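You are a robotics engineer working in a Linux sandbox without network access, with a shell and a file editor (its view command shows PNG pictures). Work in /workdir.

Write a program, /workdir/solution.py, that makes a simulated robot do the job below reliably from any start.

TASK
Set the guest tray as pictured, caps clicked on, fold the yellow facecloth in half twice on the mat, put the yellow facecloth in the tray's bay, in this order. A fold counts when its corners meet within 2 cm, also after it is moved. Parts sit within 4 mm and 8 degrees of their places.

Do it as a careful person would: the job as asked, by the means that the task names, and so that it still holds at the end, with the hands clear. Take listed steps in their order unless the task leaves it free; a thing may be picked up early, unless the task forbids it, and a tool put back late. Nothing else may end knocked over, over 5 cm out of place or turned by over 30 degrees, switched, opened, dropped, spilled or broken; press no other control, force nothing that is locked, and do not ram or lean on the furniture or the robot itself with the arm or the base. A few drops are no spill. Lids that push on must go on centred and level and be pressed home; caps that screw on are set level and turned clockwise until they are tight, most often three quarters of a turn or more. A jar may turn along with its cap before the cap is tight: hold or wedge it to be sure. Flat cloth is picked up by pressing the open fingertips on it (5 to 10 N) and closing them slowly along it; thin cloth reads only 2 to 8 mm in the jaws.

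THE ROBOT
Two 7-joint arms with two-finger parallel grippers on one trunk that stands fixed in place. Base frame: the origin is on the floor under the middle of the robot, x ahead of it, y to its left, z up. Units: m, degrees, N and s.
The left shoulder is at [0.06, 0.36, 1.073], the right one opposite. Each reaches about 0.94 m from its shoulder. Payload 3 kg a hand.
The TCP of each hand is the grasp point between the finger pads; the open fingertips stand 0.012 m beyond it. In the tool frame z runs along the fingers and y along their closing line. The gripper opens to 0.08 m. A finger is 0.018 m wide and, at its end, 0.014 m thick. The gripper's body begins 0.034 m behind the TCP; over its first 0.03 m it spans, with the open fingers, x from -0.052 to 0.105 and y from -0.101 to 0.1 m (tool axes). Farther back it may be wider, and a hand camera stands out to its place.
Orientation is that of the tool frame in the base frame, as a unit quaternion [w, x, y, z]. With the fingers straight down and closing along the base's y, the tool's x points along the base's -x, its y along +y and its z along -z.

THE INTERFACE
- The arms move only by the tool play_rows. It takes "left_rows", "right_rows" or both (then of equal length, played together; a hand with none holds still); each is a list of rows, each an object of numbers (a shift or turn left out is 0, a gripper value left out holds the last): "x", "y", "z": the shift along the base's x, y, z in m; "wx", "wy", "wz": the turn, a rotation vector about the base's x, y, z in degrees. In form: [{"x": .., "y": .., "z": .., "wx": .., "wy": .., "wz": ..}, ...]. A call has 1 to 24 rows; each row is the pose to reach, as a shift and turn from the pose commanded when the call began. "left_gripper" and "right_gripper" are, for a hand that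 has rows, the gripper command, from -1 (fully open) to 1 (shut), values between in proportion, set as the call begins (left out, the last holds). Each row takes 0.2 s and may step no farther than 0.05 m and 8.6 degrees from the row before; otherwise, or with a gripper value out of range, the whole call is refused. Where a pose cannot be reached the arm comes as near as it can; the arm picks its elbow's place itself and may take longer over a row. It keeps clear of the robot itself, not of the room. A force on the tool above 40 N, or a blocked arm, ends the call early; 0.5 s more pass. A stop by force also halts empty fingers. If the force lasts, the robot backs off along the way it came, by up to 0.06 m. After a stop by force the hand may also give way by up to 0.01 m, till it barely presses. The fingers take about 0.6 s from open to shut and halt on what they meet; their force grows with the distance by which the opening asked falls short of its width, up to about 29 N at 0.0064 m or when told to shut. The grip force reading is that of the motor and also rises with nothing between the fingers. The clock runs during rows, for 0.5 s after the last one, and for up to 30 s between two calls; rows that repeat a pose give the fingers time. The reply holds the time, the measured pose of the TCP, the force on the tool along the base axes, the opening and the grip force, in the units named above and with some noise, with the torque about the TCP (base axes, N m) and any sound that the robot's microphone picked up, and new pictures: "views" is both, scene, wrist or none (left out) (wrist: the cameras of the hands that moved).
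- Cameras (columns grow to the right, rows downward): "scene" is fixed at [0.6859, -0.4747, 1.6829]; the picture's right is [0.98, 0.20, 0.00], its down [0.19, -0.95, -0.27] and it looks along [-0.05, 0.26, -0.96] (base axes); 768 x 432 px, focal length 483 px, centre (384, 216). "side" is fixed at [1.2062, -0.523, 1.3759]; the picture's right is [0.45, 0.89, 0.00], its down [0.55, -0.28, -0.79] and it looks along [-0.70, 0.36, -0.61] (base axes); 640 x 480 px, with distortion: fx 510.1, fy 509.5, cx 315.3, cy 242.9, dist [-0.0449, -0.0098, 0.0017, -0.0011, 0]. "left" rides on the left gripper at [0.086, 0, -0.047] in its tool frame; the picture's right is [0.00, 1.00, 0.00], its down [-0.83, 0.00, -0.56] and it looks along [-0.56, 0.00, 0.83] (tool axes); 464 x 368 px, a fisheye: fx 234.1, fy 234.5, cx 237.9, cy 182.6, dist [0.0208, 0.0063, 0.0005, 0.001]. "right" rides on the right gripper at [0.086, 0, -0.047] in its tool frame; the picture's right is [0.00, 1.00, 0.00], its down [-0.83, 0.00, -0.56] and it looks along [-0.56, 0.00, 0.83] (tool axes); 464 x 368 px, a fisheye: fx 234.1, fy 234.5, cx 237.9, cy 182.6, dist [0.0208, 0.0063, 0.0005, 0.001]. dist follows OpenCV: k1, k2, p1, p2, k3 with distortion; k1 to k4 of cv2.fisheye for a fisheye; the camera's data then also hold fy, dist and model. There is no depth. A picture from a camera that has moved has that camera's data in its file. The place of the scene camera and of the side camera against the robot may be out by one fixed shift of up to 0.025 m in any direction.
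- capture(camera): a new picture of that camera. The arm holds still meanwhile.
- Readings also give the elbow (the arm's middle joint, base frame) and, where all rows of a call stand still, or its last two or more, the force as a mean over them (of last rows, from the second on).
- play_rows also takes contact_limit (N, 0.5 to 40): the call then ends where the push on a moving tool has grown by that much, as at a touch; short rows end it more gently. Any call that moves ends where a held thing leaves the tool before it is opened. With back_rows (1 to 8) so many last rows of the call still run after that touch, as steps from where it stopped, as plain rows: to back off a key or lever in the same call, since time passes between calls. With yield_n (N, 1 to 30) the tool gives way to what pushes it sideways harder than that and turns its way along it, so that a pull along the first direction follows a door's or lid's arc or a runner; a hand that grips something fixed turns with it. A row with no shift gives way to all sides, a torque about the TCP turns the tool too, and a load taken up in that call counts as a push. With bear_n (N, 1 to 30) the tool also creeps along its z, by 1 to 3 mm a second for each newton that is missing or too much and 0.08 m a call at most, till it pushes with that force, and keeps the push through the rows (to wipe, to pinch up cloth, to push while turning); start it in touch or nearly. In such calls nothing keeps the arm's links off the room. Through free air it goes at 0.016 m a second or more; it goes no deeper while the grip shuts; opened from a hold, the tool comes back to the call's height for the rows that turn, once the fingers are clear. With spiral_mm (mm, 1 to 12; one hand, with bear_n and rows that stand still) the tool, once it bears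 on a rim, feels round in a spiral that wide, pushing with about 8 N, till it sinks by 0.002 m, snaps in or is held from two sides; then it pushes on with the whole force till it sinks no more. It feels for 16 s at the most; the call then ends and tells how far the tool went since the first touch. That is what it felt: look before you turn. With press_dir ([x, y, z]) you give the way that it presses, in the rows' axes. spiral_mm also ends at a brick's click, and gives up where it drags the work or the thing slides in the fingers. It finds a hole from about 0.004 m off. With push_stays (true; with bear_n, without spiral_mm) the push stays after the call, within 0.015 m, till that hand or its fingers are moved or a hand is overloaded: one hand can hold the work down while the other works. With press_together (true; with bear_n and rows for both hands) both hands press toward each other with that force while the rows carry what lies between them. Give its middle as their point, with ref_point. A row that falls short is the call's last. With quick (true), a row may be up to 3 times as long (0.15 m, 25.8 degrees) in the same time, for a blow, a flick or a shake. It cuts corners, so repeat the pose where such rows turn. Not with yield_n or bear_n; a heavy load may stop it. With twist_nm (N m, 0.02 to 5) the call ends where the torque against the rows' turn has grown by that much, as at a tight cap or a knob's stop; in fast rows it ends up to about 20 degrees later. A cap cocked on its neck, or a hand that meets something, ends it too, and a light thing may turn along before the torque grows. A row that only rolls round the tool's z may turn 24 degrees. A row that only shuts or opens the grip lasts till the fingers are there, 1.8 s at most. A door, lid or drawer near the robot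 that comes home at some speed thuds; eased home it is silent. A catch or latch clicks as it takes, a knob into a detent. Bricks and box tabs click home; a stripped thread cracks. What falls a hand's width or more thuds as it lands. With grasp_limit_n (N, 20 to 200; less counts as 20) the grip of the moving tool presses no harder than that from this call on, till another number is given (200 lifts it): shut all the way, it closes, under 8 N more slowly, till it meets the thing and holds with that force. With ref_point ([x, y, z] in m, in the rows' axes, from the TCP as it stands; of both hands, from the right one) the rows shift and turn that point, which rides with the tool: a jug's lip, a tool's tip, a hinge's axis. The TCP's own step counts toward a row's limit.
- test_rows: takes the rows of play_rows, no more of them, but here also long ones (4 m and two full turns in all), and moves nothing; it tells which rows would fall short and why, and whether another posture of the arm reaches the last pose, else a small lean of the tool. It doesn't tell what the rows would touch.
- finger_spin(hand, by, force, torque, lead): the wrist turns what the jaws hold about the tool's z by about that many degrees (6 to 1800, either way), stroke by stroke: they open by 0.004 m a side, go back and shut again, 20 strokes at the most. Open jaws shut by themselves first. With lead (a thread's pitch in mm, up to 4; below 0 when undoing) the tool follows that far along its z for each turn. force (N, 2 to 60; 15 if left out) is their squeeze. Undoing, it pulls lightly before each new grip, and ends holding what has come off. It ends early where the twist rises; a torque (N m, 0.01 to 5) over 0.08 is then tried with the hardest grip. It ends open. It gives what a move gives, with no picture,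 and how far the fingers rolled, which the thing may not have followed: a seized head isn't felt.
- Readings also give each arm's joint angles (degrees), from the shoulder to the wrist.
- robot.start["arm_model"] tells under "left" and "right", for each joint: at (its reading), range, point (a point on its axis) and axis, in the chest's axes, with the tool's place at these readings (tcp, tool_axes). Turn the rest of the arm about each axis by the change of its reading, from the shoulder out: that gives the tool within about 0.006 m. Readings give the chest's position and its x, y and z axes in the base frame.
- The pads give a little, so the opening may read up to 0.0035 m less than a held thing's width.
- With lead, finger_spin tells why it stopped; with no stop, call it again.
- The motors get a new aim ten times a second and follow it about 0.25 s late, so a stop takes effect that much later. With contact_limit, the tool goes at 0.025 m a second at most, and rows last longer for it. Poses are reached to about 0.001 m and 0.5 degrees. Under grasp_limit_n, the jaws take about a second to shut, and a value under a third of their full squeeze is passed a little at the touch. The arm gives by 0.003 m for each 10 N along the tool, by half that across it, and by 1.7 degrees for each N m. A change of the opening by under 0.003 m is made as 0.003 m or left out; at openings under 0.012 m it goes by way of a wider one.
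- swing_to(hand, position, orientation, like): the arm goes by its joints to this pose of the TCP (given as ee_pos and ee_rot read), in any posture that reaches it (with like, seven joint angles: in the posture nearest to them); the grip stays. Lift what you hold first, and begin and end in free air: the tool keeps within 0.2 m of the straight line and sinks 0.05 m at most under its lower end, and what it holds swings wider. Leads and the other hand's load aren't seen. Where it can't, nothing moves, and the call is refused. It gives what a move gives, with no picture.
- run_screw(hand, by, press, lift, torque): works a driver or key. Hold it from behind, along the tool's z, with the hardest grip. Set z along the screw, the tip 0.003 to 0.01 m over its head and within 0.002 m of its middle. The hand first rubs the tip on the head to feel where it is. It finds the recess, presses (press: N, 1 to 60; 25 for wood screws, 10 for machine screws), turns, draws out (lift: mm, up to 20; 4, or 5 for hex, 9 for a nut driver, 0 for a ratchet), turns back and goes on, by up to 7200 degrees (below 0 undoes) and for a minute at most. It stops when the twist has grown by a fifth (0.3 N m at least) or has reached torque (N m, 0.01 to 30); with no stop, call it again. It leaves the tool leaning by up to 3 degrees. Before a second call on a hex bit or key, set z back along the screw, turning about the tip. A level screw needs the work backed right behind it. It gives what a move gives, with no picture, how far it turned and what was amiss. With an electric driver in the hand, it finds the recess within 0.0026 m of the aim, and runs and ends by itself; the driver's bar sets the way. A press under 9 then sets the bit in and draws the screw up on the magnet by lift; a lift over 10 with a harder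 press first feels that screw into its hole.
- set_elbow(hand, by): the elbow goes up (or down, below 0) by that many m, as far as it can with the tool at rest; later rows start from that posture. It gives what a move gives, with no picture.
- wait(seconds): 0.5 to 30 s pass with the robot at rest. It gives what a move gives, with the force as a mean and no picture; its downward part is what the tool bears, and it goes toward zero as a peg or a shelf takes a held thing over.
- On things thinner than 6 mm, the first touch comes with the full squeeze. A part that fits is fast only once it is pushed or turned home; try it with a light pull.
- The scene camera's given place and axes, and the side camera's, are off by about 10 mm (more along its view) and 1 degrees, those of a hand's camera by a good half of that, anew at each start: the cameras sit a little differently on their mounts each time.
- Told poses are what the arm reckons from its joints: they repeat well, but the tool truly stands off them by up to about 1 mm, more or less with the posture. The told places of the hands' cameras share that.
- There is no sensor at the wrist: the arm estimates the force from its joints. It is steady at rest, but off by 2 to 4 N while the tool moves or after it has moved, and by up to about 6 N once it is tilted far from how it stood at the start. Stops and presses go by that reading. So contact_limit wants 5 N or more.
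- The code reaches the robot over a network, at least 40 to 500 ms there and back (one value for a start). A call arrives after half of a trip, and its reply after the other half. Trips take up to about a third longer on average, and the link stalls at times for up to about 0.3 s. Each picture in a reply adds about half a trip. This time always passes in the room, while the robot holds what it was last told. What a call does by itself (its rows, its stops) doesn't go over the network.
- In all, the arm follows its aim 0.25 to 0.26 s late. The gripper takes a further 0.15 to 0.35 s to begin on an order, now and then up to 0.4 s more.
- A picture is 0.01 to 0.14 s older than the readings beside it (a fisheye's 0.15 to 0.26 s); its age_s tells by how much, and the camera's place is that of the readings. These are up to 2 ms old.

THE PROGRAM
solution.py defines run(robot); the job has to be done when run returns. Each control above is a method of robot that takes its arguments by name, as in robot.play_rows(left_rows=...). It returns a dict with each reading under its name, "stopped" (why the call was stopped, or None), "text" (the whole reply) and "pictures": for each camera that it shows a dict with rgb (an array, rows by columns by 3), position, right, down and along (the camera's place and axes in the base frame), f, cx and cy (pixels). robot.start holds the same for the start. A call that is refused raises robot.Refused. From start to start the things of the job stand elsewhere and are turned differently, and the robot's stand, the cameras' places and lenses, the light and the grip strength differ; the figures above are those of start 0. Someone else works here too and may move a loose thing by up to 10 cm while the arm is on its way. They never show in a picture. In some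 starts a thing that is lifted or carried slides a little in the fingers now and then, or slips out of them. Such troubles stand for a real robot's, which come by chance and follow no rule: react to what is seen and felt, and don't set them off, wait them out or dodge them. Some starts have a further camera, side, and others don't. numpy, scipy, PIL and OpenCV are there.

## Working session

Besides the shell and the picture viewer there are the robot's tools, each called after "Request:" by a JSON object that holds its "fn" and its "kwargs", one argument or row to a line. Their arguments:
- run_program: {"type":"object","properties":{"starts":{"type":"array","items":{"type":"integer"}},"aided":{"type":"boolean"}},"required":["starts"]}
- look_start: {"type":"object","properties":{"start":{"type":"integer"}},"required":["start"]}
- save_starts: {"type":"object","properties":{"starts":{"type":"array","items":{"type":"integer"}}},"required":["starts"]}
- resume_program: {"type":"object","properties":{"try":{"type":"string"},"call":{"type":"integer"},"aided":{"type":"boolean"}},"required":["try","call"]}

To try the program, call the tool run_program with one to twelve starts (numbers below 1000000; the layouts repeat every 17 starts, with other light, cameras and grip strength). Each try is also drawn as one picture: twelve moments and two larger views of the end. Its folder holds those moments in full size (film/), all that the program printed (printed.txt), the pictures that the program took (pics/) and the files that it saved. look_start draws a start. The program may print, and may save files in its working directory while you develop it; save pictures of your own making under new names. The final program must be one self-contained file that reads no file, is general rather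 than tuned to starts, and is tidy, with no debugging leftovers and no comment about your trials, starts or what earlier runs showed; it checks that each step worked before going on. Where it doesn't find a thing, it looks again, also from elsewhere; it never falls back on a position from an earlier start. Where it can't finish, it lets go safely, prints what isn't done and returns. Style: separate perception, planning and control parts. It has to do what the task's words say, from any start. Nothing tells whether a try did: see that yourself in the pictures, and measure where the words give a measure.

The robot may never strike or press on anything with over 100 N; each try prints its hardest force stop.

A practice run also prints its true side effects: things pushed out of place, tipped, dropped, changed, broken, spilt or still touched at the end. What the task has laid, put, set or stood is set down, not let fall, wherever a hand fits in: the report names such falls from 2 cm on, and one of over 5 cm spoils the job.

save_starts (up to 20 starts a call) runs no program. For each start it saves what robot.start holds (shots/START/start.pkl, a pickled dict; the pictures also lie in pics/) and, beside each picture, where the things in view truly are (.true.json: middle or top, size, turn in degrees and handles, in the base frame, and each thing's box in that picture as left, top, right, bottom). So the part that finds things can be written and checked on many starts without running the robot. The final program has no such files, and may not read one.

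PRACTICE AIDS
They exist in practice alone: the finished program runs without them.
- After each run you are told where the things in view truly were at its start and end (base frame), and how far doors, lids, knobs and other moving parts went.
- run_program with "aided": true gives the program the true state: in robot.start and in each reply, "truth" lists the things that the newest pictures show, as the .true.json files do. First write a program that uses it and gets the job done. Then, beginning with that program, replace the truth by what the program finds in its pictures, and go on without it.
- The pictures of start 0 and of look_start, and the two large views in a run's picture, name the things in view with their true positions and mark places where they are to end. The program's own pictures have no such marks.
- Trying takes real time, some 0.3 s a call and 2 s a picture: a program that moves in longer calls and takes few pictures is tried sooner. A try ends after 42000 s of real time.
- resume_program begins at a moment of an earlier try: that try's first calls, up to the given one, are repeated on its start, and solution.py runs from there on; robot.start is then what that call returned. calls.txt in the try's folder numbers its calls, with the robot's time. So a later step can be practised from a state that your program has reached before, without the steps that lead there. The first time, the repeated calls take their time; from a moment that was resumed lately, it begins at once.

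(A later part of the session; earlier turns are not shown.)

```bash
cd /workdir && ls && wc -l src/*.py
```

```text
__pycache__
ba.py
build.py
cal.py
cam.py
clo.py
cs.py
dev.py
ed.py
exp
f2.py
fm.py
lg.sh
lib.py
looks.py
mont.py
off.py
pairs.py
pic.py
pics
py
res.sh
runs
sh.py
shots
snaps.py
solution.py
src
start0
tr.py
ts.py
v
xlib.py
   150 src/a_base.py
   105 src/a_kit.py
   185 src/b_view.py
   425 src/c_find.py
   162 src/d_cloth.py
   379 src/e_plan.py
   227 src/e_plan2.py
   141 src/f_rig.py
   199 src/g_worker.py
   242 src/h_tray.py
   213 src/i_cloth.py
    32 src/j_run.py
  2460 total
```

```bash
cd /workdir && cat src/a_base.py src/a_kit.py src/b_view.py
```

```text
"""Set the guest tray, fold the facecloth twice on the mat and lay it in the tray's bay.

Everything is reckoned in the bench frame: its origin is on the table top under the middle
of the mat, x runs toward the tray, y toward the instruction board and z up. A hand's pose
is the vector (x, y, z, yaw, pitch, roll) in metres and degrees. At yaw 0 the jaws close
along y and the hand camera looks toward +x; pitch leans the fingers toward the yaw.
"""
from contextlib import suppress
from dataclasses import dataclass
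from functools import cached_property
from itertools import product

import cv2
import numpy as np
from scipy import ndimage, optimize
from scipy.spatial.transform import Rotation


# ======================================================================================
# Geometry
# ======================================================================================

FINGERS_DOWN = np.diag([-1.0, 1.0, -1.0])


class Trouble(Exception):
    """A step could not be done."""


def wrap(angle, near=0.0, period=360.0):
    """The equivalent of an angle that lies nearest to another."""
    return (angle - near + period / 2) % period - period / 2 + near


def heading(vector):
    return float(np.degrees(np.arctan2(vector[1], vector[0])))


def direction(degrees):
    return np.array([np.cos(np.radians(degrees)), np.sin(np.radians(degrees))])


def length(vector):
    return float(np.linalg.norm(vector))


def distance_to_segment(points, start, end):
    shares = np.clip((points - start) @ (end - start) / length(end - start) ** 2, 0, 1)
    return np.linalg.norm(start + np.multiply.outer(shares, end - start) - points, axis=-1)


def with_height(xy, z):
    return np.insert(np.asarray(xy, float), 2, z, axis=-1)


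def pose(xy, z, yaw, pitch=0.0, roll=0.0):
    return np.array([xy[0], xy[1], z, yaw, pitch, roll], float)


def raised(hand_pose, by):
    return hand_pose + [0, 0, by, 0, 0, 0]


def at_height(hand_pose, z):
    return raised(hand_pose, z - hand_pose[2])


def steps_between(start, goal, step=0.04, turn=7.5):
    """How many rows a straight move takes."""
    change = goal - start
    return max(1, int(np.ceil(max(length(change[:3]) / step, np.abs(change[3:]).sum() / turn))))


def line(start, goal, count):
    return [start + (goal - start) * (k + 1) / count for k in range(count)]


@dataclass
class Frame:
    """A rigid transform; calling it maps points from the frame into its parent."""
    origin: np.ndarray
    axes: np.ndarray

    @staticmethod
    def level(x, y, z, yaw):
        return Frame(np.array([x, y, z], float), Rotation.from_euler("z", yaw, degrees=True).as_matrix())

    @staticmethod
    def of_hand(hand_pose):
        yaw, pitch, roll = hand_pose[3:]
        turn = Rotation.from_euler("ZYX", [yaw, -pitch, roll], degrees=True).as_matrix()
        return Frame(np.array(hand_pose[:3], float), turn @ FINGERS_DOWN)

    @staticmethod
    def of_step(step):
        """From a shift and a rotation vector in radians."""
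        return Frame(np.array(step[:3], float), Rotation.from_rotvec(step[3:6]).as_matrix())

    def __call__(self, points):
        return np.asarray(points, float) @ self.axes.T + self.origin

    def __matmul__(self, other):
        return Frame(self(other.origin), self.axes @ other.axes)

    def inverse(self):
        return Frame(-self.origin @ self.axes, self.axes.T)

    def local(self, points):
        return (np.asarray(points, float) - self.origin) @ self.axes

    @property
    def xy(self):
        return self.origin[:2]

    @property
    def yaw(self):
        return heading(self.axes[:, 0])

    @property
    def tilt(self):
        return float(np.degrees(np.arccos(np.clip(self.axes[2, 2], -1, 1))))

    def hand_pose(self, near_yaw):
        yaw, pitch, roll = Rotation.from_matrix(self.axes @ FINGERS_DOWN).as_euler("ZYX", degrees=True)
        return np.array([*self.origin, wrap(yaw, near_yaw), -pitch, roll])


def rectangle(half_x, half_y, z, centre=(0.0, 0.0)):
    return np.array([[centre[0] + a * half_x, centre[1] + b * half_y, z]
                     for a, b in ((1, 1), (-1, 1), (-1, -1), (1, -1))])


def circle(radius, z, centre=(0.0, 0.0), count=36):
    angles = np.linspace(0, 2 * np.pi, count, endpoint=False)
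    return np.column_stack([centre[0] + radius * np.cos(angles), centre[1] + radius * np.sin(angles), np.full(count, z)])


def rounded(half_x, half_y, radius, z):
    """A rectangle with round corners."""
    quarter = np.linspace(0, 90, 5)
    return np.array([corner + [*radius * direction(90 * k + angle), 0]
                     for k, corner in enumerate(rectangle(half_x - radius, half_y - radius, z)) for angle in quarter])


def resample(loop, spacing, measure=None):
    """Evenly spaced points along a closed line; the spacing is taken on its image, if one is given."""
    measure = loop if measure is None else measure
    run = np.r_[0, np.cumsum(np.linalg.norm(np.roll(measure, -1, 0) - measure, axis=1))]
    marks = np.linspace(0, run[-1], int(np.clip(run[-1] / spacing, 12, 400)), endpoint=False)
    return np.column_stack([np.interp(marks, run, column) for column in np.vstack([loop, loop[:1]]).T])


# ======================================================================================
# The things of the job: their sizes, colours and places in the picture
# ======================================================================================

TABLE_HEIGHT = 0.74
TABLE_END, TABLE_FRONT = -0.182, -0.208
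MAT_HALF, MAT_TOP = np.array([0.148, 0.158]), 0.003

# The instruction board leans back behind the tray.
BOARD_SPAN, BOARD_FOOT, BOARD_LEAN, BOARD_LENGTH = (-0.005, 0.45), 0.184, 29.0, 0.32

# Colours are (ln R/G, ln G/B), taken against the grey of the table.
COLOURS = {"mat": (-0.19, 0.11), "wood": (0.155, 0.32), "yellow": (0.27, 0.95), "teal": (-0.85, -0.01),
           "pink": (0.46, -0.17), "cream": (0.04, 0.135), "orange": (0.55, 0.7), "blue": (-0.27, -0.38),
           "green": (-0.2, 0.27), "brown": (0.22, 0.17)}

# The tray's frame lies under the middle of its bay.
TRAY_BESIDE_MAT = np.array([0.27, 0.08])
TRAY_ENDS, TRAY_HALF_WIDTH, TRAY_FLOOR, TRAY_WALL = (-0.085, 0.255), 0.084, 0.008, 0.021
TRAY_FEET, TRAY_HOLDERS = (-0.06, 0.235), (0.16, 0.0, TRAY_WALL)
SOCKETS = [(0.1093 + 0.04065 * k, 0.05) for k in range(4)]
DISH_FRAME, POT_RING = (0.1338, -0.0396), (0.2163, -0.0396)
TRAY_RIMS = ([resample(rectangle(0.085, TRAY_HALF_WIDTH, TRAY_WALL, (x, 0)), 0.005) for x in (0.0, 0.17)]
             + [resample(rectangle(0.0375, 0.0275, 0.0135, DISH_FRAME), 0.004), circle(0.025, 0.0185, POT_RING)]
             + [circle(0.018, 0.026, centre) for centre in SOCKETS])


@dataclass(frozen=True, eq=False)
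class Shape:
    """A kind of part. Its frame lies under its middle, with x along its longer side.

    A label hides the colour between two heights; sure is the share of outline that identifies it.
    """
    half: tuple
    height: float
    solids: tuple
    is_round: bool = False
    hollow: bool = False
    label: tuple = None
    sure: float = 0.7

    @property
    def radius(self):
        return self.half[0] if self.is_round else float(np.hypot(*self.half))

    @cached_property
    def skin(self):
        """Points all over its outside."""
        points = []
        for rings in self.solids:
            for low, high in zip(rings, rings[1:]):
                for share in np.linspace(0, 1, 2 + int((high[0, 2] - low[0, 2]) / 0.006)):
                    points.append(resample(low + share * (high - low), 0.004))
        return np.vstack(points + [resample(self.solids[-1][-1] * [0.5, 0.5, 1], 0.006)])


def turned_shape(*solids, **traits):
    rings = tuple(tuple(circle(radius, z) for radius, z in profile) for profile in solids)
    radius = max(radius for profile in solids for radius, _ in profile)
    return Shape((radius, radius), solids[-1][-1][1], rings, is_round=True, **traits)


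def block_shape(half, height, corner, bevel=0.0, **traits):
    levels = ((bevel, 0.0), (0.0, bevel), (0.0, height - bevel), (bevel, height))
    rings = tuple(rounded(half[0] - inset, half[1] - inset, corner - inset, z) for inset, z in levels)
    return Shape(half, height, (rings,), **traits)


BOTTLE = turned_shape([(0.013, 0.0), (0.015, 0.004), (0.015, 0.061), (0.009, 0.068)],
                      [(0.0075, 0.068), (0.0075, 0.08)], label=(0.02, 0.054), sure=0.45)
CAP = turned_shape([(0.012, 0.0), (0.012, 0.017)])
POT = turned_shape([(0.022, 0.0), (0.022, 0.046)], hollow=True, sure=0.45)
LID = turned_shape([(0.018, 0.0), (0.018, 0.008)], [(0.023, 0.008), (0.023, 0.018)])
DISH = block_shape((0.035, 0.025), 0.019, 0.004, hollow=True, sure=0.85)
REST = block_shape((0.031, 0.021), 0.012, 0.001)
SOAP = block_shape((0.025, 0.016), 0.018, 0.005, bevel=0.003)
DISH_RIM = resample(rounded(0.0335, 0.0235, 0.003, DISH.height), 0.003)


@dataclass(frozen=True, eq=False)
class Part:
    """A part, and its place in the tray's frame: where it stands and on which other part."""
    name: str
    shape: Shape
    colour: str
    place: tuple
    base: "Part" = None


def kit():
    """The parts in the order of the instruction sheet."""
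    colours = ("teal", "pink", "cream", "orange")
    bottles = [Part(f"{c} bottle", BOTTLE, c, (*xy, TRAY_FLOOR)) for c, xy in zip(colours, SOCKETS)]
    caps = [Part(f"{b.colour} cap", CAP, b.colour, (*b.place[:2], TRAY_FLOOR + 0.068), b) for b in bottles]
    dish = Part("soap dish", DISH, None, (*DISH_FRAME, TRAY_FLOOR))
    rest = Part("soap rest", REST, "brown", (*DISH_FRAME, TRAY_FLOOR + 0.004), dish)
    soap = Part("soap", SOAP, "green", (*DISH_FRAME, TRAY_FLOOR + 0.016), dish)
    pot = Part("cotton pot", POT, "blue", (*POT_RING, TRAY_FLOOR))
    lid = Part("pot lid", LID, "wood", (*POT_RING, TRAY_FLOOR + 0.039), pot)
    return [*bottles, *caps, dish, rest, soap, pot, lid]


KIT = kit()


# ======================================================================================
# Perception: pictures
# ======================================================================================

class View:
    """A picture with its lens, its camera's frame and the camera's idea of grey."""

    def __init__(self, picture, bench, mount=None, grey=None):
        self.rgb = picture["rgb"]
        self.focal = np.array([picture["f"], picture.get("fy", picture["f"])])
        self.centre = np.array([picture["cx"], picture["cy"]]) - 0.5
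        self.fisheye = picture.get("model") == "fisheye"
        self.dist = picture.get("dist")
        axes = Rotation.from_matrix(np.column_stack([picture[k] for k in ("right", "down", "along")]))
        self.told = Frame(np.array(picture["position"], float), axes.as_matrix())
        self.place(bench, mount)
        logs = np.log(cv2.GaussianBlur(self.rgb.astype(np.float32), (0, 0), 0.8) + 4)
        self.light = logs.mean(2)
        self.chroma = logs[..., :2] - logs[..., 1:]
        self.grey = self._commonest_bright_colour() if grey is None else grey
        self._likeness = {}

    def _commonest_bright_colour(self):
        colours = self.chroma[self.light > np.percentile(self.light, 60)][::7]
        grey = np.median(colours, axis=0)
        for radius in (0.2, 0.1, 0.05):
            near = np.linalg.norm(colours - grey, axis=1) < radius
            grey = np.median(colours[near], axis=0) if near.any() else grey
        return grey

    def place(self, bench, mount=None):
        """Put the camera into the bench frame, corrected by the error of its mount."""
        self.frame = bench.inverse() @ self.told
        if mount is not None:
            self.frame = self.frame @ mount

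    def project(self, points):
        local = self.frame.local(points)
        xy, depth = local[..., :2], local[..., 2:]
        if self.fisheye:
            radius = np.maximum(np.linalg.norm(xy, axis=-1, keepdims=True), 1e-9)
            angle = np.arctan2(radius, depth)
            xy = xy / radius * angle * np.polyval([*self.dist[::-1], 1.0], angle ** 2)
        else:
            xy = xy / np.maximum(depth, 1e-6)
            if self.dist is not None:
                square = np.minimum(np.sum(xy ** 2, axis=-1, keepdims=True), 2.0)
                xy = xy * np.polyval([self.dist[4], self.dist[1], self.dist[0], 1.0], square)
        return xy * self.focal + self.centre

    def shows(self, points, margin=3):
        pixels = self.project(points)
        inside = np.all((pixels > margin) & (pixels < np.array(self.rgb.shape[1::-1]) - 1 - margin), axis=-1)
        return inside & (np.linalg.norm(pixels - self.centre, axis=-1) < self.focal[0] * 1.05)

    def sample(self, image, pixels, outside=np.nan):
        """Values of a one-channel image at fractional pixels."""
        return ndimage.map_coordinates(image, [pixels[..., 1], pixels[..., 0]], order=1, cval=outside)

    def likeness(self, colour):
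        """How much each pixel is of that colour, from 0 to 1; shade makes no difference."""
        if colour not in self._likeness:
            wanted = np.array(COLOURS[colour], np.float32)
            size = length(wanted)
            tint = self.chroma - self.grey
            if colour == "yellow":
                burnt_out = cv2.GaussianBlur(self.rgb[..., 0], (0, 0), 0.8) > 248
                tint[..., 0] = np.where(burnt_out, np.maximum(tint[..., 0], tint[..., 1] * wanted[0] / wanted[1]), tint[..., 0])
            along = tint @ wanted / size ** 2
            aside = tint @ (wanted[::-1] * [1, -1]) / size
            too_strong = np.clip(along - (1.35 if size < 0.6 else 2.0), 0, None) / 0.5
            hue = np.exp(-(aside / (0.035 + 0.2 * size)) ** 4 - too_strong ** 2)
            likeness = np.clip(along / 0.85, 0, 1) * hue * (self.light > 3.0)
            if colour == "cream":
                glare = np.clip((cv2.GaussianBlur(self.rgb.max(2), (0, 0), 0.8) - 244.0) / 8, 0, 1)
                likeness = np.maximum(likeness, glare * (self.light > 5.3))
            self._likeness[colour] = likeness.astype(np.float32)
        return self._likeness[colour]

    @cached_property
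    def ridges(self):
        """Thin bright lines, such as the tops of walls."""
        return 10 * (cv2.GaussianBlur(self.light, (0, 0), 0.6) - cv2.GaussianBlur(self.light, (0, 0), 3.0))

    @cached_property
    def white_ridges(self):
        return self.ridges * np.exp(-(np.linalg.norm(self.chroma - self.grey, axis=2) / 0.17) ** 4)


class Chart:
    """A grid of cells over a level area: rows run along y, columns along x."""

    def __init__(self, low, high, cell):
        self.low, self.cell = np.array(low, float), cell
        self.xy = np.stack(np.meshgrid(*(np.arange(a, b, cell) for a, b in zip(low, high))), axis=-1)

    def points(self, z):
        return np.dstack([self.xy, np.full(self.xy.shape[:2], z)])

    def of(self, view, image, z):
        """The image as seen from straight above, for things at that height."""
        pixels = view.project(self.points(z)).astype(np.float32)
        return cv2.remap(image.astype(np.float32), pixels[..., 0], pixels[..., 1], cv2.INTER_LINEAR)

    def stencil(self, weights, span, yaw):
        """A filter whose weights(x, y) are given in a turned frame."""
        marks = np.arange(-int(span / self.cell), int(span / self.cell) + 1) * self.cell
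        x, y = np.meshgrid(marks, marks)
        c, s = direction(yaw)
        return weights(c * x + s * y, c * y - s * x).astype(np.float32)

    def matches(self, layers, span, yaws, count, apart):
        """The best (score, xy, yaw) of laying stencils on maps; layers lists (map, weights)."""
        scores = np.array([sum(cv2.filter2D(chart, -1, self.stencil(weights, span, yaw), borderType=cv2.BORDER_CONSTANT)
                               for chart, weights in layers) for yaw in yaws])
        best, found = scores.max(0), []
        for _ in range(count):
            cell = np.unravel_index(np.argmax(best), best.shape)
            found.append((float(best[cell]), self.xy[cell], yaws[np.argmax(scores[:, cell[0], cell[1]])]))
            best[np.linalg.norm(self.xy - self.xy[cell], axis=-1) < apart] = -np.inf
        return found


def box_distance(x, y, half):
    """How far points lie outside a rectangle; negative within."""
    return np.maximum(np.abs(x) - half[0], np.abs(y) - half[1])


def contrast(inside, outside):
    """Weights that take the mean over one region less the mean over another."""
    return inside / max(inside.sum(), 1) - outside / max(outside.sum(), 1)


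def trace_edge(view, image, loop, reach, ridge=False):
    """Look across a closed line for the step down from its inside to its outside, or for a ridge.

    Returns the line's points, its outward normals in the picture, the pixels of the steps and
    whether there is a clear one.
    """
    pixels = view.project(loop)
    tangent = np.roll(pixels, -1, 0) - np.roll(pixels, 1, 0)
    normals = tangent[:, ::-1] * [1, -1] / np.maximum(np.linalg.norm(tangent, axis=1, keepdims=True), 1e-9)
    normals *= np.sign(np.sum((pixels - pixels.mean(0)) * normals))
    offsets = np.arange(-reach - 1.5, reach + 1.51, 0.5)
    profiles = view.sample(image, pixels[:, None] + normals[:, None] * offsets[:, None])
    slopes = np.nan_to_num(profiles[:, 2:-2] if ridge else profiles[:, :-4] - profiles[:, 4:])
    best = np.argmax(slopes[:, 1:-1], axis=1) + 1
    before, peak, after = (slopes[np.arange(len(loop)), best + k] for k in (-1, 0, 1))
    shift = offsets[best + 2] + 0.25 * (before - after) / np.minimum(before - 2 * peak + after, -1e-9)
    clear = (peak >= before) & (peak >= after) & (peak > 0.22)
    return loop, normals, pixels + normals * np.where(clear, shift, 0)[:, None], clear


def fit_edges(trace, project, spread, reaches, slack=0.0):
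    """Fit parameters so that a model's lines fall on the edges in the pictures.

    trace(parameters, reach) gives what trace_edge does for each picture, and
    project(parameters, k, points) the pixels of those points in picture k. The parameters start
    from zero and are held there loosely by spread. Blur may swell or shrink an outline by up to
    slack pixels. Returns the parameters and the share of the lines that fits.
    """
    spread = np.array(spread, float)
    free = np.flatnonzero(spread)
    values, swell = np.zeros(len(spread)), 0.0
    for reach in reaches:
        traced = trace(values, reach)
        clear = np.concatenate([entry[3] for entry in traced])

        def misses(trial):
            return np.concatenate([np.sum((project(trial, k, points) - edges) * normals, axis=1)
                                   for k, (points, normals, edges, _) in enumerate(traced)])

        miss = misses(values)
        slopes = np.column_stack([(misses(values + 1e-3 * step) - miss) / 1e-3 for step in np.diag(spread)[free]])
        change = np.zeros(len(free))
        for _ in range(8):
            left = miss + slopes @ change
            trust = clear / (1 + ((left + swell) / (0.35 * reach)) ** 2)
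            swell = np.clip(-trust @ left / (trust.sum() + 5), -slack, slack)
            system = slopes.T @ (slopes * trust[:, None]) + np.eye(len(free))
            change = -np.linalg.solve(system, slopes.T @ (trust * (miss + swell)) + values[free] / spread[free])
        values[free] += change * spread[free]
    return values, float(np.sum(clear & (np.abs(misses(values) + swell) < 1.2)) / max(len(clear), 1))
```

```bash
cd /workdir && cat src/c_find.py
```

```text
# ======================================================================================
# Perception: the mat, the tray and the parts
# ======================================================================================

ON_TABLE, ANYHOW = (0.01, 0.01, 0, 0, 0, 0.2), (0.02, 0.02, 0.02, 0.4, 0.4, 0.4)
UPRIGHT = 8
MOUTH, HOLLOW = {CAP: 0.0, POT: POT.height}, 0.2
SHOWS_ABOVE = {BOTTLE: 0.05, CAP: 0.004, POT: 0.015, LID: 0.007, DISH: 0.0, REST: 0.011, SOAP: 0.004}
SHARE_IN_PLACE = {BOTTLE: 0.5, CAP: 0.5, POT: 0.4, LID: 0.18, DISH: 0.45, REST: 0.4, SOAP: 0.5}
LEEWAY = {BOTTLE: 0.004, CAP: 0.004, POT: 0.004, LID: 0.004, DISH: 0.003, REST: 0.003, SOAP: 0.0025}
BENCH_CHART = Chart((TABLE_END, TABLE_FRONT - 0.02), (0.68, 0.2), 0.002)
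MAT_CHART = Chart((-0.28, -0.28), (0.4, 0.24), 0.006)


def find_bench(views):
    """Roughly where the mat lies with the tray beside it, from pictures placed in the base frame."""
    chart = Chart((0.0, -0.8), (1.3, 0.8), 0.01)
    green, wood = (np.max([chart.of(view, view.likeness(colour), TABLE_HEIGHT) for view in views], axis=0)
                   for colour in ("mat", "wood"))
    tray_middle = TRAY_BESIDE_MAT + [np.mean(TRAY_ENDS), 0]

    def mat_weights(x, y):
        distance = box_distance(x, y, MAT_HALF)
        return contrast((distance < 0) & (distance > -0.07), (distance > 0) & (distance < 0.04))

    def tray_weights(x, y):
        distance = box_distance(x - tray_middle[0], y - tray_middle[1], (0.17, TRAY_HALF_WIDTH))
        return contrast(distance < 0, (distance > 0) & (distance < 0.03))

    layers = [(green, mat_weights), (wood, tray_weights)]
    score, xy, yaw = chart.matches(layers, 0.6, np.arange(-180, 180, 3), 1, 0.1)[0]
    return Frame.level(*xy, TABLE_HEIGHT, yaw) if score > 0.6 else None


def mat_outline(view):
    """The mat's upper edge, or its lower one where the camera sees its side."""
    edge = resample(rectangle(*MAT_HALF, MAT_TOP), 0.004)
    outward = np.sign(edge[:, :2]) * np.isclose(np.abs(edge[:, :2]), MAT_HALF)
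    edge[np.sum((view.frame.xy - edge[:, :2]) * outward, axis=1) > 0, 2] = 0
    return edge


def calibrate(views, bench, reaches, mount=None):
    """Fit the mat's place and the hand camera's mount to pictures of the mat's edge."""
    mount = mount or Frame.of_step(np.zeros(6))

    def frames(values):
        return bench @ Frame.level(values[0], values[1], 0, values[2]), mount @ Frame.of_step(values[3:])

    def trace(values, reach):
        for view in views:
            view.place(*frames(values))
        return [trace_edge(view, view.likeness("mat"), mat_outline(view), reach) for view in views]

    def project(values, k, points):
        views[k].place(*frames(values))
        return views[k].project(points)

    values, _ = fit_edges(trace, project, (0.03, 0.03, 3, 0.01, 0.01, 0.02, 0.02, 0.02, 0.02), reaches)
    shares = [clear[view.shows(edge)].mean() for view, (edge, *_, clear) in zip(views, trace(values, 1.5))]
    return *frames(values), float(np.mean(shares))


def true_up(mount, landmarks):
    """Correct a camera's mount so that each landmark is seen on one spot from all sides.

    A landmark is a list of sightings, each the camera's frame and the point at which it was seen.
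    """
    spread = np.repeat([0.002, 0.005], 3)

    def misses(values):
        scatter = []
        for sightings in landmarks:
            spots = []
            for camera, point in sightings:
                moved = camera @ Frame.of_step(values * spread)
                ray = moved.axes @ camera.local(point)
                spots.append(moved.xy + ray[:2] * (point[2] - moved.origin[2]) / ray[2])
            scatter.append(np.ravel(spots - np.mean(spots, axis=0)) / 0.0003)
        return np.concatenate([values, *scatter])

    landmarks = [sightings for sightings in landmarks
                 if len(sightings) > 1 and np.ptp([point for _, point in sightings], axis=0).max() < 0.007]
    return mount @ Frame.of_step(optimize.least_squares(misses, np.zeros(6)).x * spread)


def fit_lines(views, image, lines, frame, spread, reaches, ridge=False):
    """Fit a thing's frame to pictures, shifting and turning it along the bench's axes.

    image(view) is what to trace, and lines(view, frame) lists the thing's closed lines and which points count.
    """
    def moved(values):
        step = Frame.of_step(values)
        return Frame(frame.origin + step.origin, step.axes @ frame.axes)

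    def trace(values, reach):
        placed, traced = moved(values), []
        for view in views:
            pieces = []
            for loop, counts in lines(view, placed):
                _, *edge = trace_edge(view, image(view), placed(loop), reach, ridge)
                pieces.append([column[counts] for column in (loop, *edge)])
            traced.append([np.concatenate(column) for column in zip(*pieces)])
        return traced

    values, share = fit_edges(trace, lambda trial, k, points: views[k].project(moved(trial)(points)),
                              spread, reaches, 0.0 if ridge else 1.1)
    return moved(values), share


def outlines(view, shape, frame, above=-1.0):
    """The outline of a shape in a picture, in the shape's own frame, and where it shows the shape's colour."""
    hulls = []
    for rings in shape.solids:
        points = np.vstack(rings)
        pixels = view.project(frame(points)).astype(np.float32)
        order = cv2.convexHull(pixels, returnPoints=False).ravel()
        hulls.append((resample(points[order], 2.0, pixels[order]), pixels[order]))
    lines = []
    for loop, own in hulls:
        counts = loop[:, 2] > above
        if shape.label:
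            counts &= (loop[:, 2] < shape.label[0]) | (loop[:, 2] > shape.label[1])
        for other in (hull for _, hull in hulls if hull is not own):
            counts &= [cv2.pointPolygonTest(other, tuple(pixel), True) < -1 for pixel in view.project(frame(loop))]
        lines.append((loop, counts))
    return lines


def fit_part(views, part, frame, spread=ON_TABLE, reaches=(6, 3, 2), above=-1.0):
    """Refine where a part is. Returns its frame and the share of its outline that fits."""
    if part.shape is DISH:
        rim = [(DISH_RIM, np.ones(len(DISH_RIM), bool))]
        return fit_lines(views, lambda view: view.white_ridges, lambda *_: rim, frame, spread, reaches, ridge=True)
    if part.shape.is_round and frame.tilt < UPRIGHT:
        spread = (*spread[:5], 0)
    return fit_lines(views, lambda view: view.likeness(part.colour), lambda view, placed: outlines(view, part.shape, placed, above),
                     frame, spread, reaches)


def patches(views, part, chart, z, count, covered=lambda view: 0):
    """The patches at a height that look most like the part from above, as (score, xy, yaw)."""
    shape = part.shape

    def weights(x, y):
        distance = np.hypot(x, y) - shape.radius if shape.is_round else box_distance(x, y, shape.half)
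        band = (distance > 0.002) & (distance < 0.008)
        if shape.hollow:
            return contrast((distance < 0) & (distance > -0.004), band | (np.abs(distance + 0.009) < 0.003))
        return contrast(distance < 0, band)

    images = [view.likeness(part.colour) if part.colour else np.clip(view.white_ridges, 0, 1) for view in views]
    seen = np.mean([chart.of(view, image * (1 - covered(view)), z) for view, image in zip(views, images)], axis=0)
    return chart.matches([(seen, weights)], shape.radius + 0.012, [0] if shape.is_round else np.arange(0, 180, 10), count, shape.half[1])


def search_part(view, part, support):
    """Places in a picture where the part may stand, as (share that fits, frame), the best first.

    support(xy) is the height of what it would stand on.
    """
    fits = [fit_part([view], part, Frame.level(*xy, support(xy), yaw))
            for score, xy, yaw in patches([view], part, BENCH_CHART, min(part.shape.height, 0.062), 3) if score > 0.15]
    return sorted(((share, frame) for frame, share in fits), key=lambda entry: -entry[0])


def postures(shape, point, yaw):
    """Frames in which a shape may have come to rest with a patch of its colour at that point."""
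    turns = [(yaw, 0, 0)] + [(yaw, pitch, roll) for pitch, roll in ((20, 0), (-20, 0), (0, 25), (0, -25))]
    if shape.is_round:
        turns += [(0, 180, 0)] + [(way, 90, 0) for way in range(0, 360, 20)]
    heights = (0.01, 0.064) if shape.label else (shape.height * (1 if shape is DISH else 0.5),)
    return [Frame(point - height * axes[:, 2], axes) for axes in Rotation.from_euler("ZYX", turns, degrees=True).as_matrix()
            for height in heights]


def hollowness(views, part, frame, z):
    """How much darker the middle of a round part's end face at that height is than its rim; None if it faces no camera."""
    outward = frame.axes[:, 2] * (1 if z else -1)
    sights = [view.frame.origin - frame([0, 0, z]) for view in views]
    facing = [sight @ outward / length(sight) for sight in sights]
    if max(facing) < 0.25:
        return None
    view = views[int(np.argmax(facing))]
    image = view.light + 0.5 * view.likeness(part.colour)
    rim, middle = (view.sample(image, view.project(frame(circle(share * part.shape.radius, z))), 0) for share in (0.85, 0.4))
    return float(np.median(rim) - np.percentile(middle, 25))


def mouth_put_right(views, part, frame):
    """A cap or a pot has the same outline either way round: tell its open end by the hollow."""
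    ends = [hollowness(views, part, frame, z) for z in (MOUTH[part.shape], part.shape.height - MOUTH[part.shape])]
    NOTE("mouth", part.name, ends)
    mouth, other = (HOLLOW if end is None else end for end in ends)
    return frame if mouth >= other else frame @ Frame.of_step([0, 0, part.shape.height, 0, np.pi, 0])


def search_tumbled(views, part, near, covered):
    """The frame of a part that lies anyhow near a spot, from pictures of several sides, and the share that fits."""
    chart = Chart(near - 0.08, near + 0.08, 0.002)
    _, xy, yaw, z = max(((*patches(views, part, chart, z, 1, covered)[0], z) for z in np.arange(0.01, 0.09, 0.005)),
                        key=lambda patch: patch[0])
    fits = [fit_part(views, part, frame, ANYHOW, (10, 6, 4)) for frame in postures(part.shape, np.array([*xy, z]), yaw)]
    fits = [fit_part(views, part, frame, ANYHOW, (4, 3, 2, 2)) for frame, _ in sorted(fits, key=lambda fit: -fit[1])[:5]]
    frame, share = max(fits, key=lambda fit: fit[1])
    if part.shape in MOUTH:
        frame = mouth_put_right(views, part, frame)
    if part.shape.is_round:
        frame = Frame(frame.origin, Rotation.from_euler("ZY", [heading(frame.axes[:, 2]), frame.tilt], degrees=True).as_matrix())
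    return frame, share


def fit_tray(view, frame, hidden=None):
    """Refine where the tray is. Returns its frame and the share of its rims in sight that fits."""
    def rims(_, placed):
        return [(rim, view.shows(placed(rim)) & (hidden is None or view.sample(hidden, view.project(placed(rim)), 1) == 0))
                for rim in TRAY_RIMS]

    return fit_lines([view], lambda _: view.ridges, rims, frame, (0.01, 0.01, 0, 0, 0, 0.05), (5, 3, 2), ridge=True)


def search_tray(view, support):
    """The tray's likeliest frame in a picture that shows most of it, and the share that fits."""
    chart = Chart((-0.35, -0.25), (0.75, 0.3), 0.003)

    def rims(x, y):
        walls = np.abs(box_distance(np.abs(x) - 0.085, y, (0.085, TRAY_HALF_WIDTH))) < 0.003
        return contrast(walls, np.zeros_like(walls))

    def body(x, y):
        distance = box_distance(x, y, (0.172, TRAY_HALF_WIDTH))
        return contrast(distance < 0, (distance > 0.004) & (distance < 0.02))

    wood = view.likeness("wood")
    layers = [(chart.of(view, wood, TRAY_WALL), body), (chart.of(view, np.clip(view.ridges, 0, 1) * wood, TRAY_WALL), rims)]
    fits = []
    for _, middle, yaw in chart.matches(layers, 0.22, np.arange(-40, 41, 2), 2, 0.02):
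        xy = middle - 0.085 * direction(yaw)
        fits.append(fit_tray(view, Frame.level(*xy, support(middle), yaw)))
    return max(fits, key=lambda fit: fit[1])


def silhouette(view, points):
    """The pixels that the hull of these points covers."""
    mask = np.zeros(view.light.shape, np.uint8)
    cv2.fillConvexPoly(mask, cv2.convexHull(np.round(view.project(points)).astype(np.int32)), 1)
    return mask


def cloth_mask(view):
    """The pixels of the cloth, with its white stripes."""
    yellow = view.likeness("yellow") > 0.78
    if yellow.any():
        yellow &= view.light > np.percentile(view.light[yellow], 70) - 0.8
    yellow = cv2.morphologyEx(yellow.astype(np.uint8), cv2.MORPH_OPEN, disc(2))
    count, labels, stats, _ = cv2.connectedComponentsWithStats(cv2.morphologyEx(yellow, cv2.MORPH_CLOSE, disc(9)))
    return labels == 1 + np.argmax(stats[1:, cv2.CC_STAT_AREA]) if count > 1 else labels > 0


def disc(radius):
    return cv2.getStructuringElement(cv2.MORPH_ELLIPSE, (2 * radius + 1,) * 2)


class Scene:
    """What is known of the bench: the tray, the loose and the placed parts, and what else is in the way."""

    def __init__(self):
        self.tray = None
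        self.loose = {}
        self.placed = {}
        self.cloth = np.zeros((0, 3))
        self.clutter = np.zeros((0, 3))

    @staticmethod
    def ground(xy):
        return MAT_TOP * (box_distance(*np.transpose(xy), MAT_HALF) < 0)

    def over_tray(self, xy, margin=0.0):
        x, y, _ = self.tray.local(with_height(xy, 0)).T
        return box_distance(x - np.mean(TRAY_ENDS), y, (0.17, TRAY_HALF_WIDTH)) < margin

    def support(self, xy):
        """The height of the table, the mat or the tray's floor there."""
        return np.where(self.over_tray(xy), TRAY_FLOOR - self.tray.local(with_height(xy, 0)).T[2], self.ground(xy))

    def place_of(self, part):
        """Where a part belongs: in its holder, or squarely on the part that bears it."""
        if part.base in self.placed:
            return self.tray @ self.placed[part.base] @ Frame.level(0, 0, part.place[2] - part.base.place[2], 0)
        return self.tray @ Frame.level(*part.place, 0)

    def frames(self):
        return {**self.loose, **{part: self.tray @ frame for part, frame in self.placed.items()}}

    def expect_tray(self, xy, yaw):
        """Stand the tray on its feet there; with one end on the mat it slopes a little."""
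        near, far = (self.ground(xy + x * direction(yaw)) for x in TRAY_FEET)
        slope = (far - near) / (TRAY_FEET[1] - TRAY_FEET[0])
        self.tray = Frame.level(*xy, near - slope * TRAY_FEET[0], yaw) @ Frame.of_step([0, 0, 0, 0, -slope, 0])

    def covered(self, view):
        """The pixels that show the known parts."""
        mask = np.zeros(view.light.shape, np.uint8)
        for part, frame in self.frames().items():
            mask |= silhouette(view, frame(part.shape.skin))
        return mask

    def see_tray(self, view):
        """Update the tray from a picture; tells whether it was found."""
        frame, share = fit_tray(view, self.tray, self.covered(view)) if self.tray else (None, 0.0)
        if share < 0.6:
            frame, share = max((frame, share), search_tray(view, self.ground), key=lambda fit: fit[1])
        NOTE("tray share", share)
        if share >= 0.45:
            self.expect_tray(frame.xy, frame.yaw)
        return share >= 0.45

    def tray_stays(self, view):
        """Whether a close picture shows the tray where it is thought to be."""
        frame, share = fit_tray(view, self.tray, self.covered(view))
        NOTE("tray stays", share, frame(TRAY_HOLDERS) - self.tray(TRAY_HOLDERS))
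        return share > 0.25 and length(frame(TRAY_HOLDERS) - self.tray(TRAY_HOLDERS)) < 0.004

    def see_placed(self, view, part, lenience=0.0):
        """Update a part that should be in its place; tells whether it is. If it is seen beside that, it is loose again."""
        place = self.place_of(part)
        frame, share = fit_part([view], part, place, above=SHOWS_ABOVE[part.shape])
        error = place.inverse() @ frame
        NOTE("see_placed", part.name, share, error.xy, error.yaw)
        if share < SHARE_IN_PLACE[part.shape]:
            return False
        self.forget(part)
        if length(error.xy) < LEEWAY[part.shape] + lenience and abs(error.yaw) < 5:
            self.placed[part] = self.tray.inverse() @ frame
        else:
            self.loose[part] = frame
        return part in self.placed

    def forget(self, part):
        self.loose.pop(part, None)
        self.placed.pop(part, None)

    def see_cloth(self, view):
        """Update the area that the cloth covers; tells whether it was found."""
        xy = MAT_CHART.xy[MAT_CHART.of(view, cloth_mask(view), 0.015) > 0.5]
        self.cloth = np.column_stack([xy, np.full(len(xy), 0.05)])
        return len(xy) * MAT_CHART.cell ** 2 > 0.008

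    def _is_other_part(self, view, part, frame):
        """Whether a match lies on a taller part that is known to be there."""
        middle = tuple(view.project(frame([0, 0, part.shape.height])))
        return any(cv2.pointPolygonTest(cv2.convexHull(view.project(place(other.shape.skin)).astype(np.float32)),
                                        middle, False) > 0
                   for other, place in self.frames().items()
                   if other is not part and other.shape.height > 1.5 * part.shape.height and other.colour == part.colour)

    def _find(self, view, part):
        """The part's best match in a picture, as (share that fits, frame), or None."""
        if part in self.loose and view.shows(self.loose[part].origin):
            frame, share = fit_part([view], part, self.loose[part])
            if share >= 0.75 * part.shape.sure and length(frame.xy - self.loose[part].xy) < (0.008 if share >= part.shape.sure else 0.004):
                return share, frame
        matches = [(share, frame) for share, frame in search_part(view, part, self.support)
                   if share >= part.shape.sure and not self._is_other_part(view, part, frame)]
        return matches[0] if matches else None

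    def survey(self, views):
        """Find all parts that are not placed anew, each from the picture that shows it best."""
        self.loose = {}
        for part in KIT:
            matches = [(share - 0.5 * length(frame.xy - view.frame.xy), frame) for view in views
                       if part not in self.placed and (match := self._find(view, part)) for share, frame in [match]]
            if matches:
                self.loose[part] = max(matches, key=lambda match: match[0])[1]
        self.clutter = np.vstack([self._clutter(view, views) for view in views])

    def see_part(self, view, part):
        """Update a loose part from a picture; tells whether it was found."""
        match = self._find(view, part)
        if match:
            self.loose[part] = match[1]
        return match is not None

    def suspects(self, views, part):
        """Spots where something like the part shows, the likeliest first."""
        found = [patch for view in views for z in (0.02, 0.045) for patch in patches([view], part, BENCH_CHART, z, 3, self.covered)]
        spots = []
        for score, xy, _ in sorted(found, key=lambda patch: -patch[0]):
            if score > 0.15 and all(length(xy - spot) > 0.06 for spot in spots):
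                spots.append(xy)
        return spots

    def see_tumbled(self, views, part, near):
        """Update a part that may lie anyhow near a spot; tells whether it was found."""
        frame, share = search_tumbled(views, part, near, self.covered)
        NOTE("M tumbled", part.name, round(share, 2), frame.origin.round(3), round(frame.tilt))
        if frame.tilt < UPRIGHT and abs(frame.origin[2] - self.support(frame.xy)) < 0.003:
            frame, _ = fit_part(views, part, Frame.level(*frame.xy, self.support(frame.xy), frame.yaw))
        if share >= 0.75 * part.shape.sure:
            self.loose[part] = frame
        return part in self.loose

    def see_changes(self, view):
        """Update the loose parts that have plainly been moved."""
        for part in self.loose:
            match = self._find(view, part)
            if match and match[0] > max(0.85, part.shape.sure) and length(match[1].xy - self.loose[part].xy) > 0.008:
                NOTE("moved", part.name, match[0], self.loose[part].xy, match[1].xy)
                self.loose[part] = match[1]

    def _clutter(self, view, views):
        """Points on the edges of unknown things, for the cells that this picture sees most steeply."""
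        known = silhouette(view, self.tray(np.vstack(TRAY_RIMS + [TRAY_RIMS[k] * [1, 1, 0] for k in (0, 1)])))
        for part, frame in self.loose.items():
            known |= silhouette(view, frame(part.shape.skin))
        smooth = cv2.GaussianBlur(view.light, (0, 0), 0.8)
        edges = np.hypot(cv2.Sobel(smooth, -1, 1, 0), cv2.Sobel(smooth, -1, 0, 1)) > 0.42
        chart = BENCH_CHART.of(view, edges & (cv2.dilate(known, disc(6)) == 0), 0.015) > 0.5
        chart = cv2.morphologyEx(cv2.morphologyEx(chart.astype(np.uint8), cv2.MORPH_CLOSE, disc(6)), cv2.MORPH_OPEN, disc(3))
        xy = BENCH_CHART.xy[chart > 0]
        steepest = np.argmin([np.linalg.norm(xy - other.frame.xy, axis=1) for other in views], axis=0) == views.index(view)
        xy = xy[steepest & (xy[:, 0] > MAT_HALF[0] + 0.03) & (xy[:, 1] > TABLE_FRONT + 0.015) & (xy[:, 1] < 0.16)]
        return np.vstack([np.column_stack([xy[::3], np.full(len(xy[::3]), z)]) for z in (0.008, 0.022)])
```

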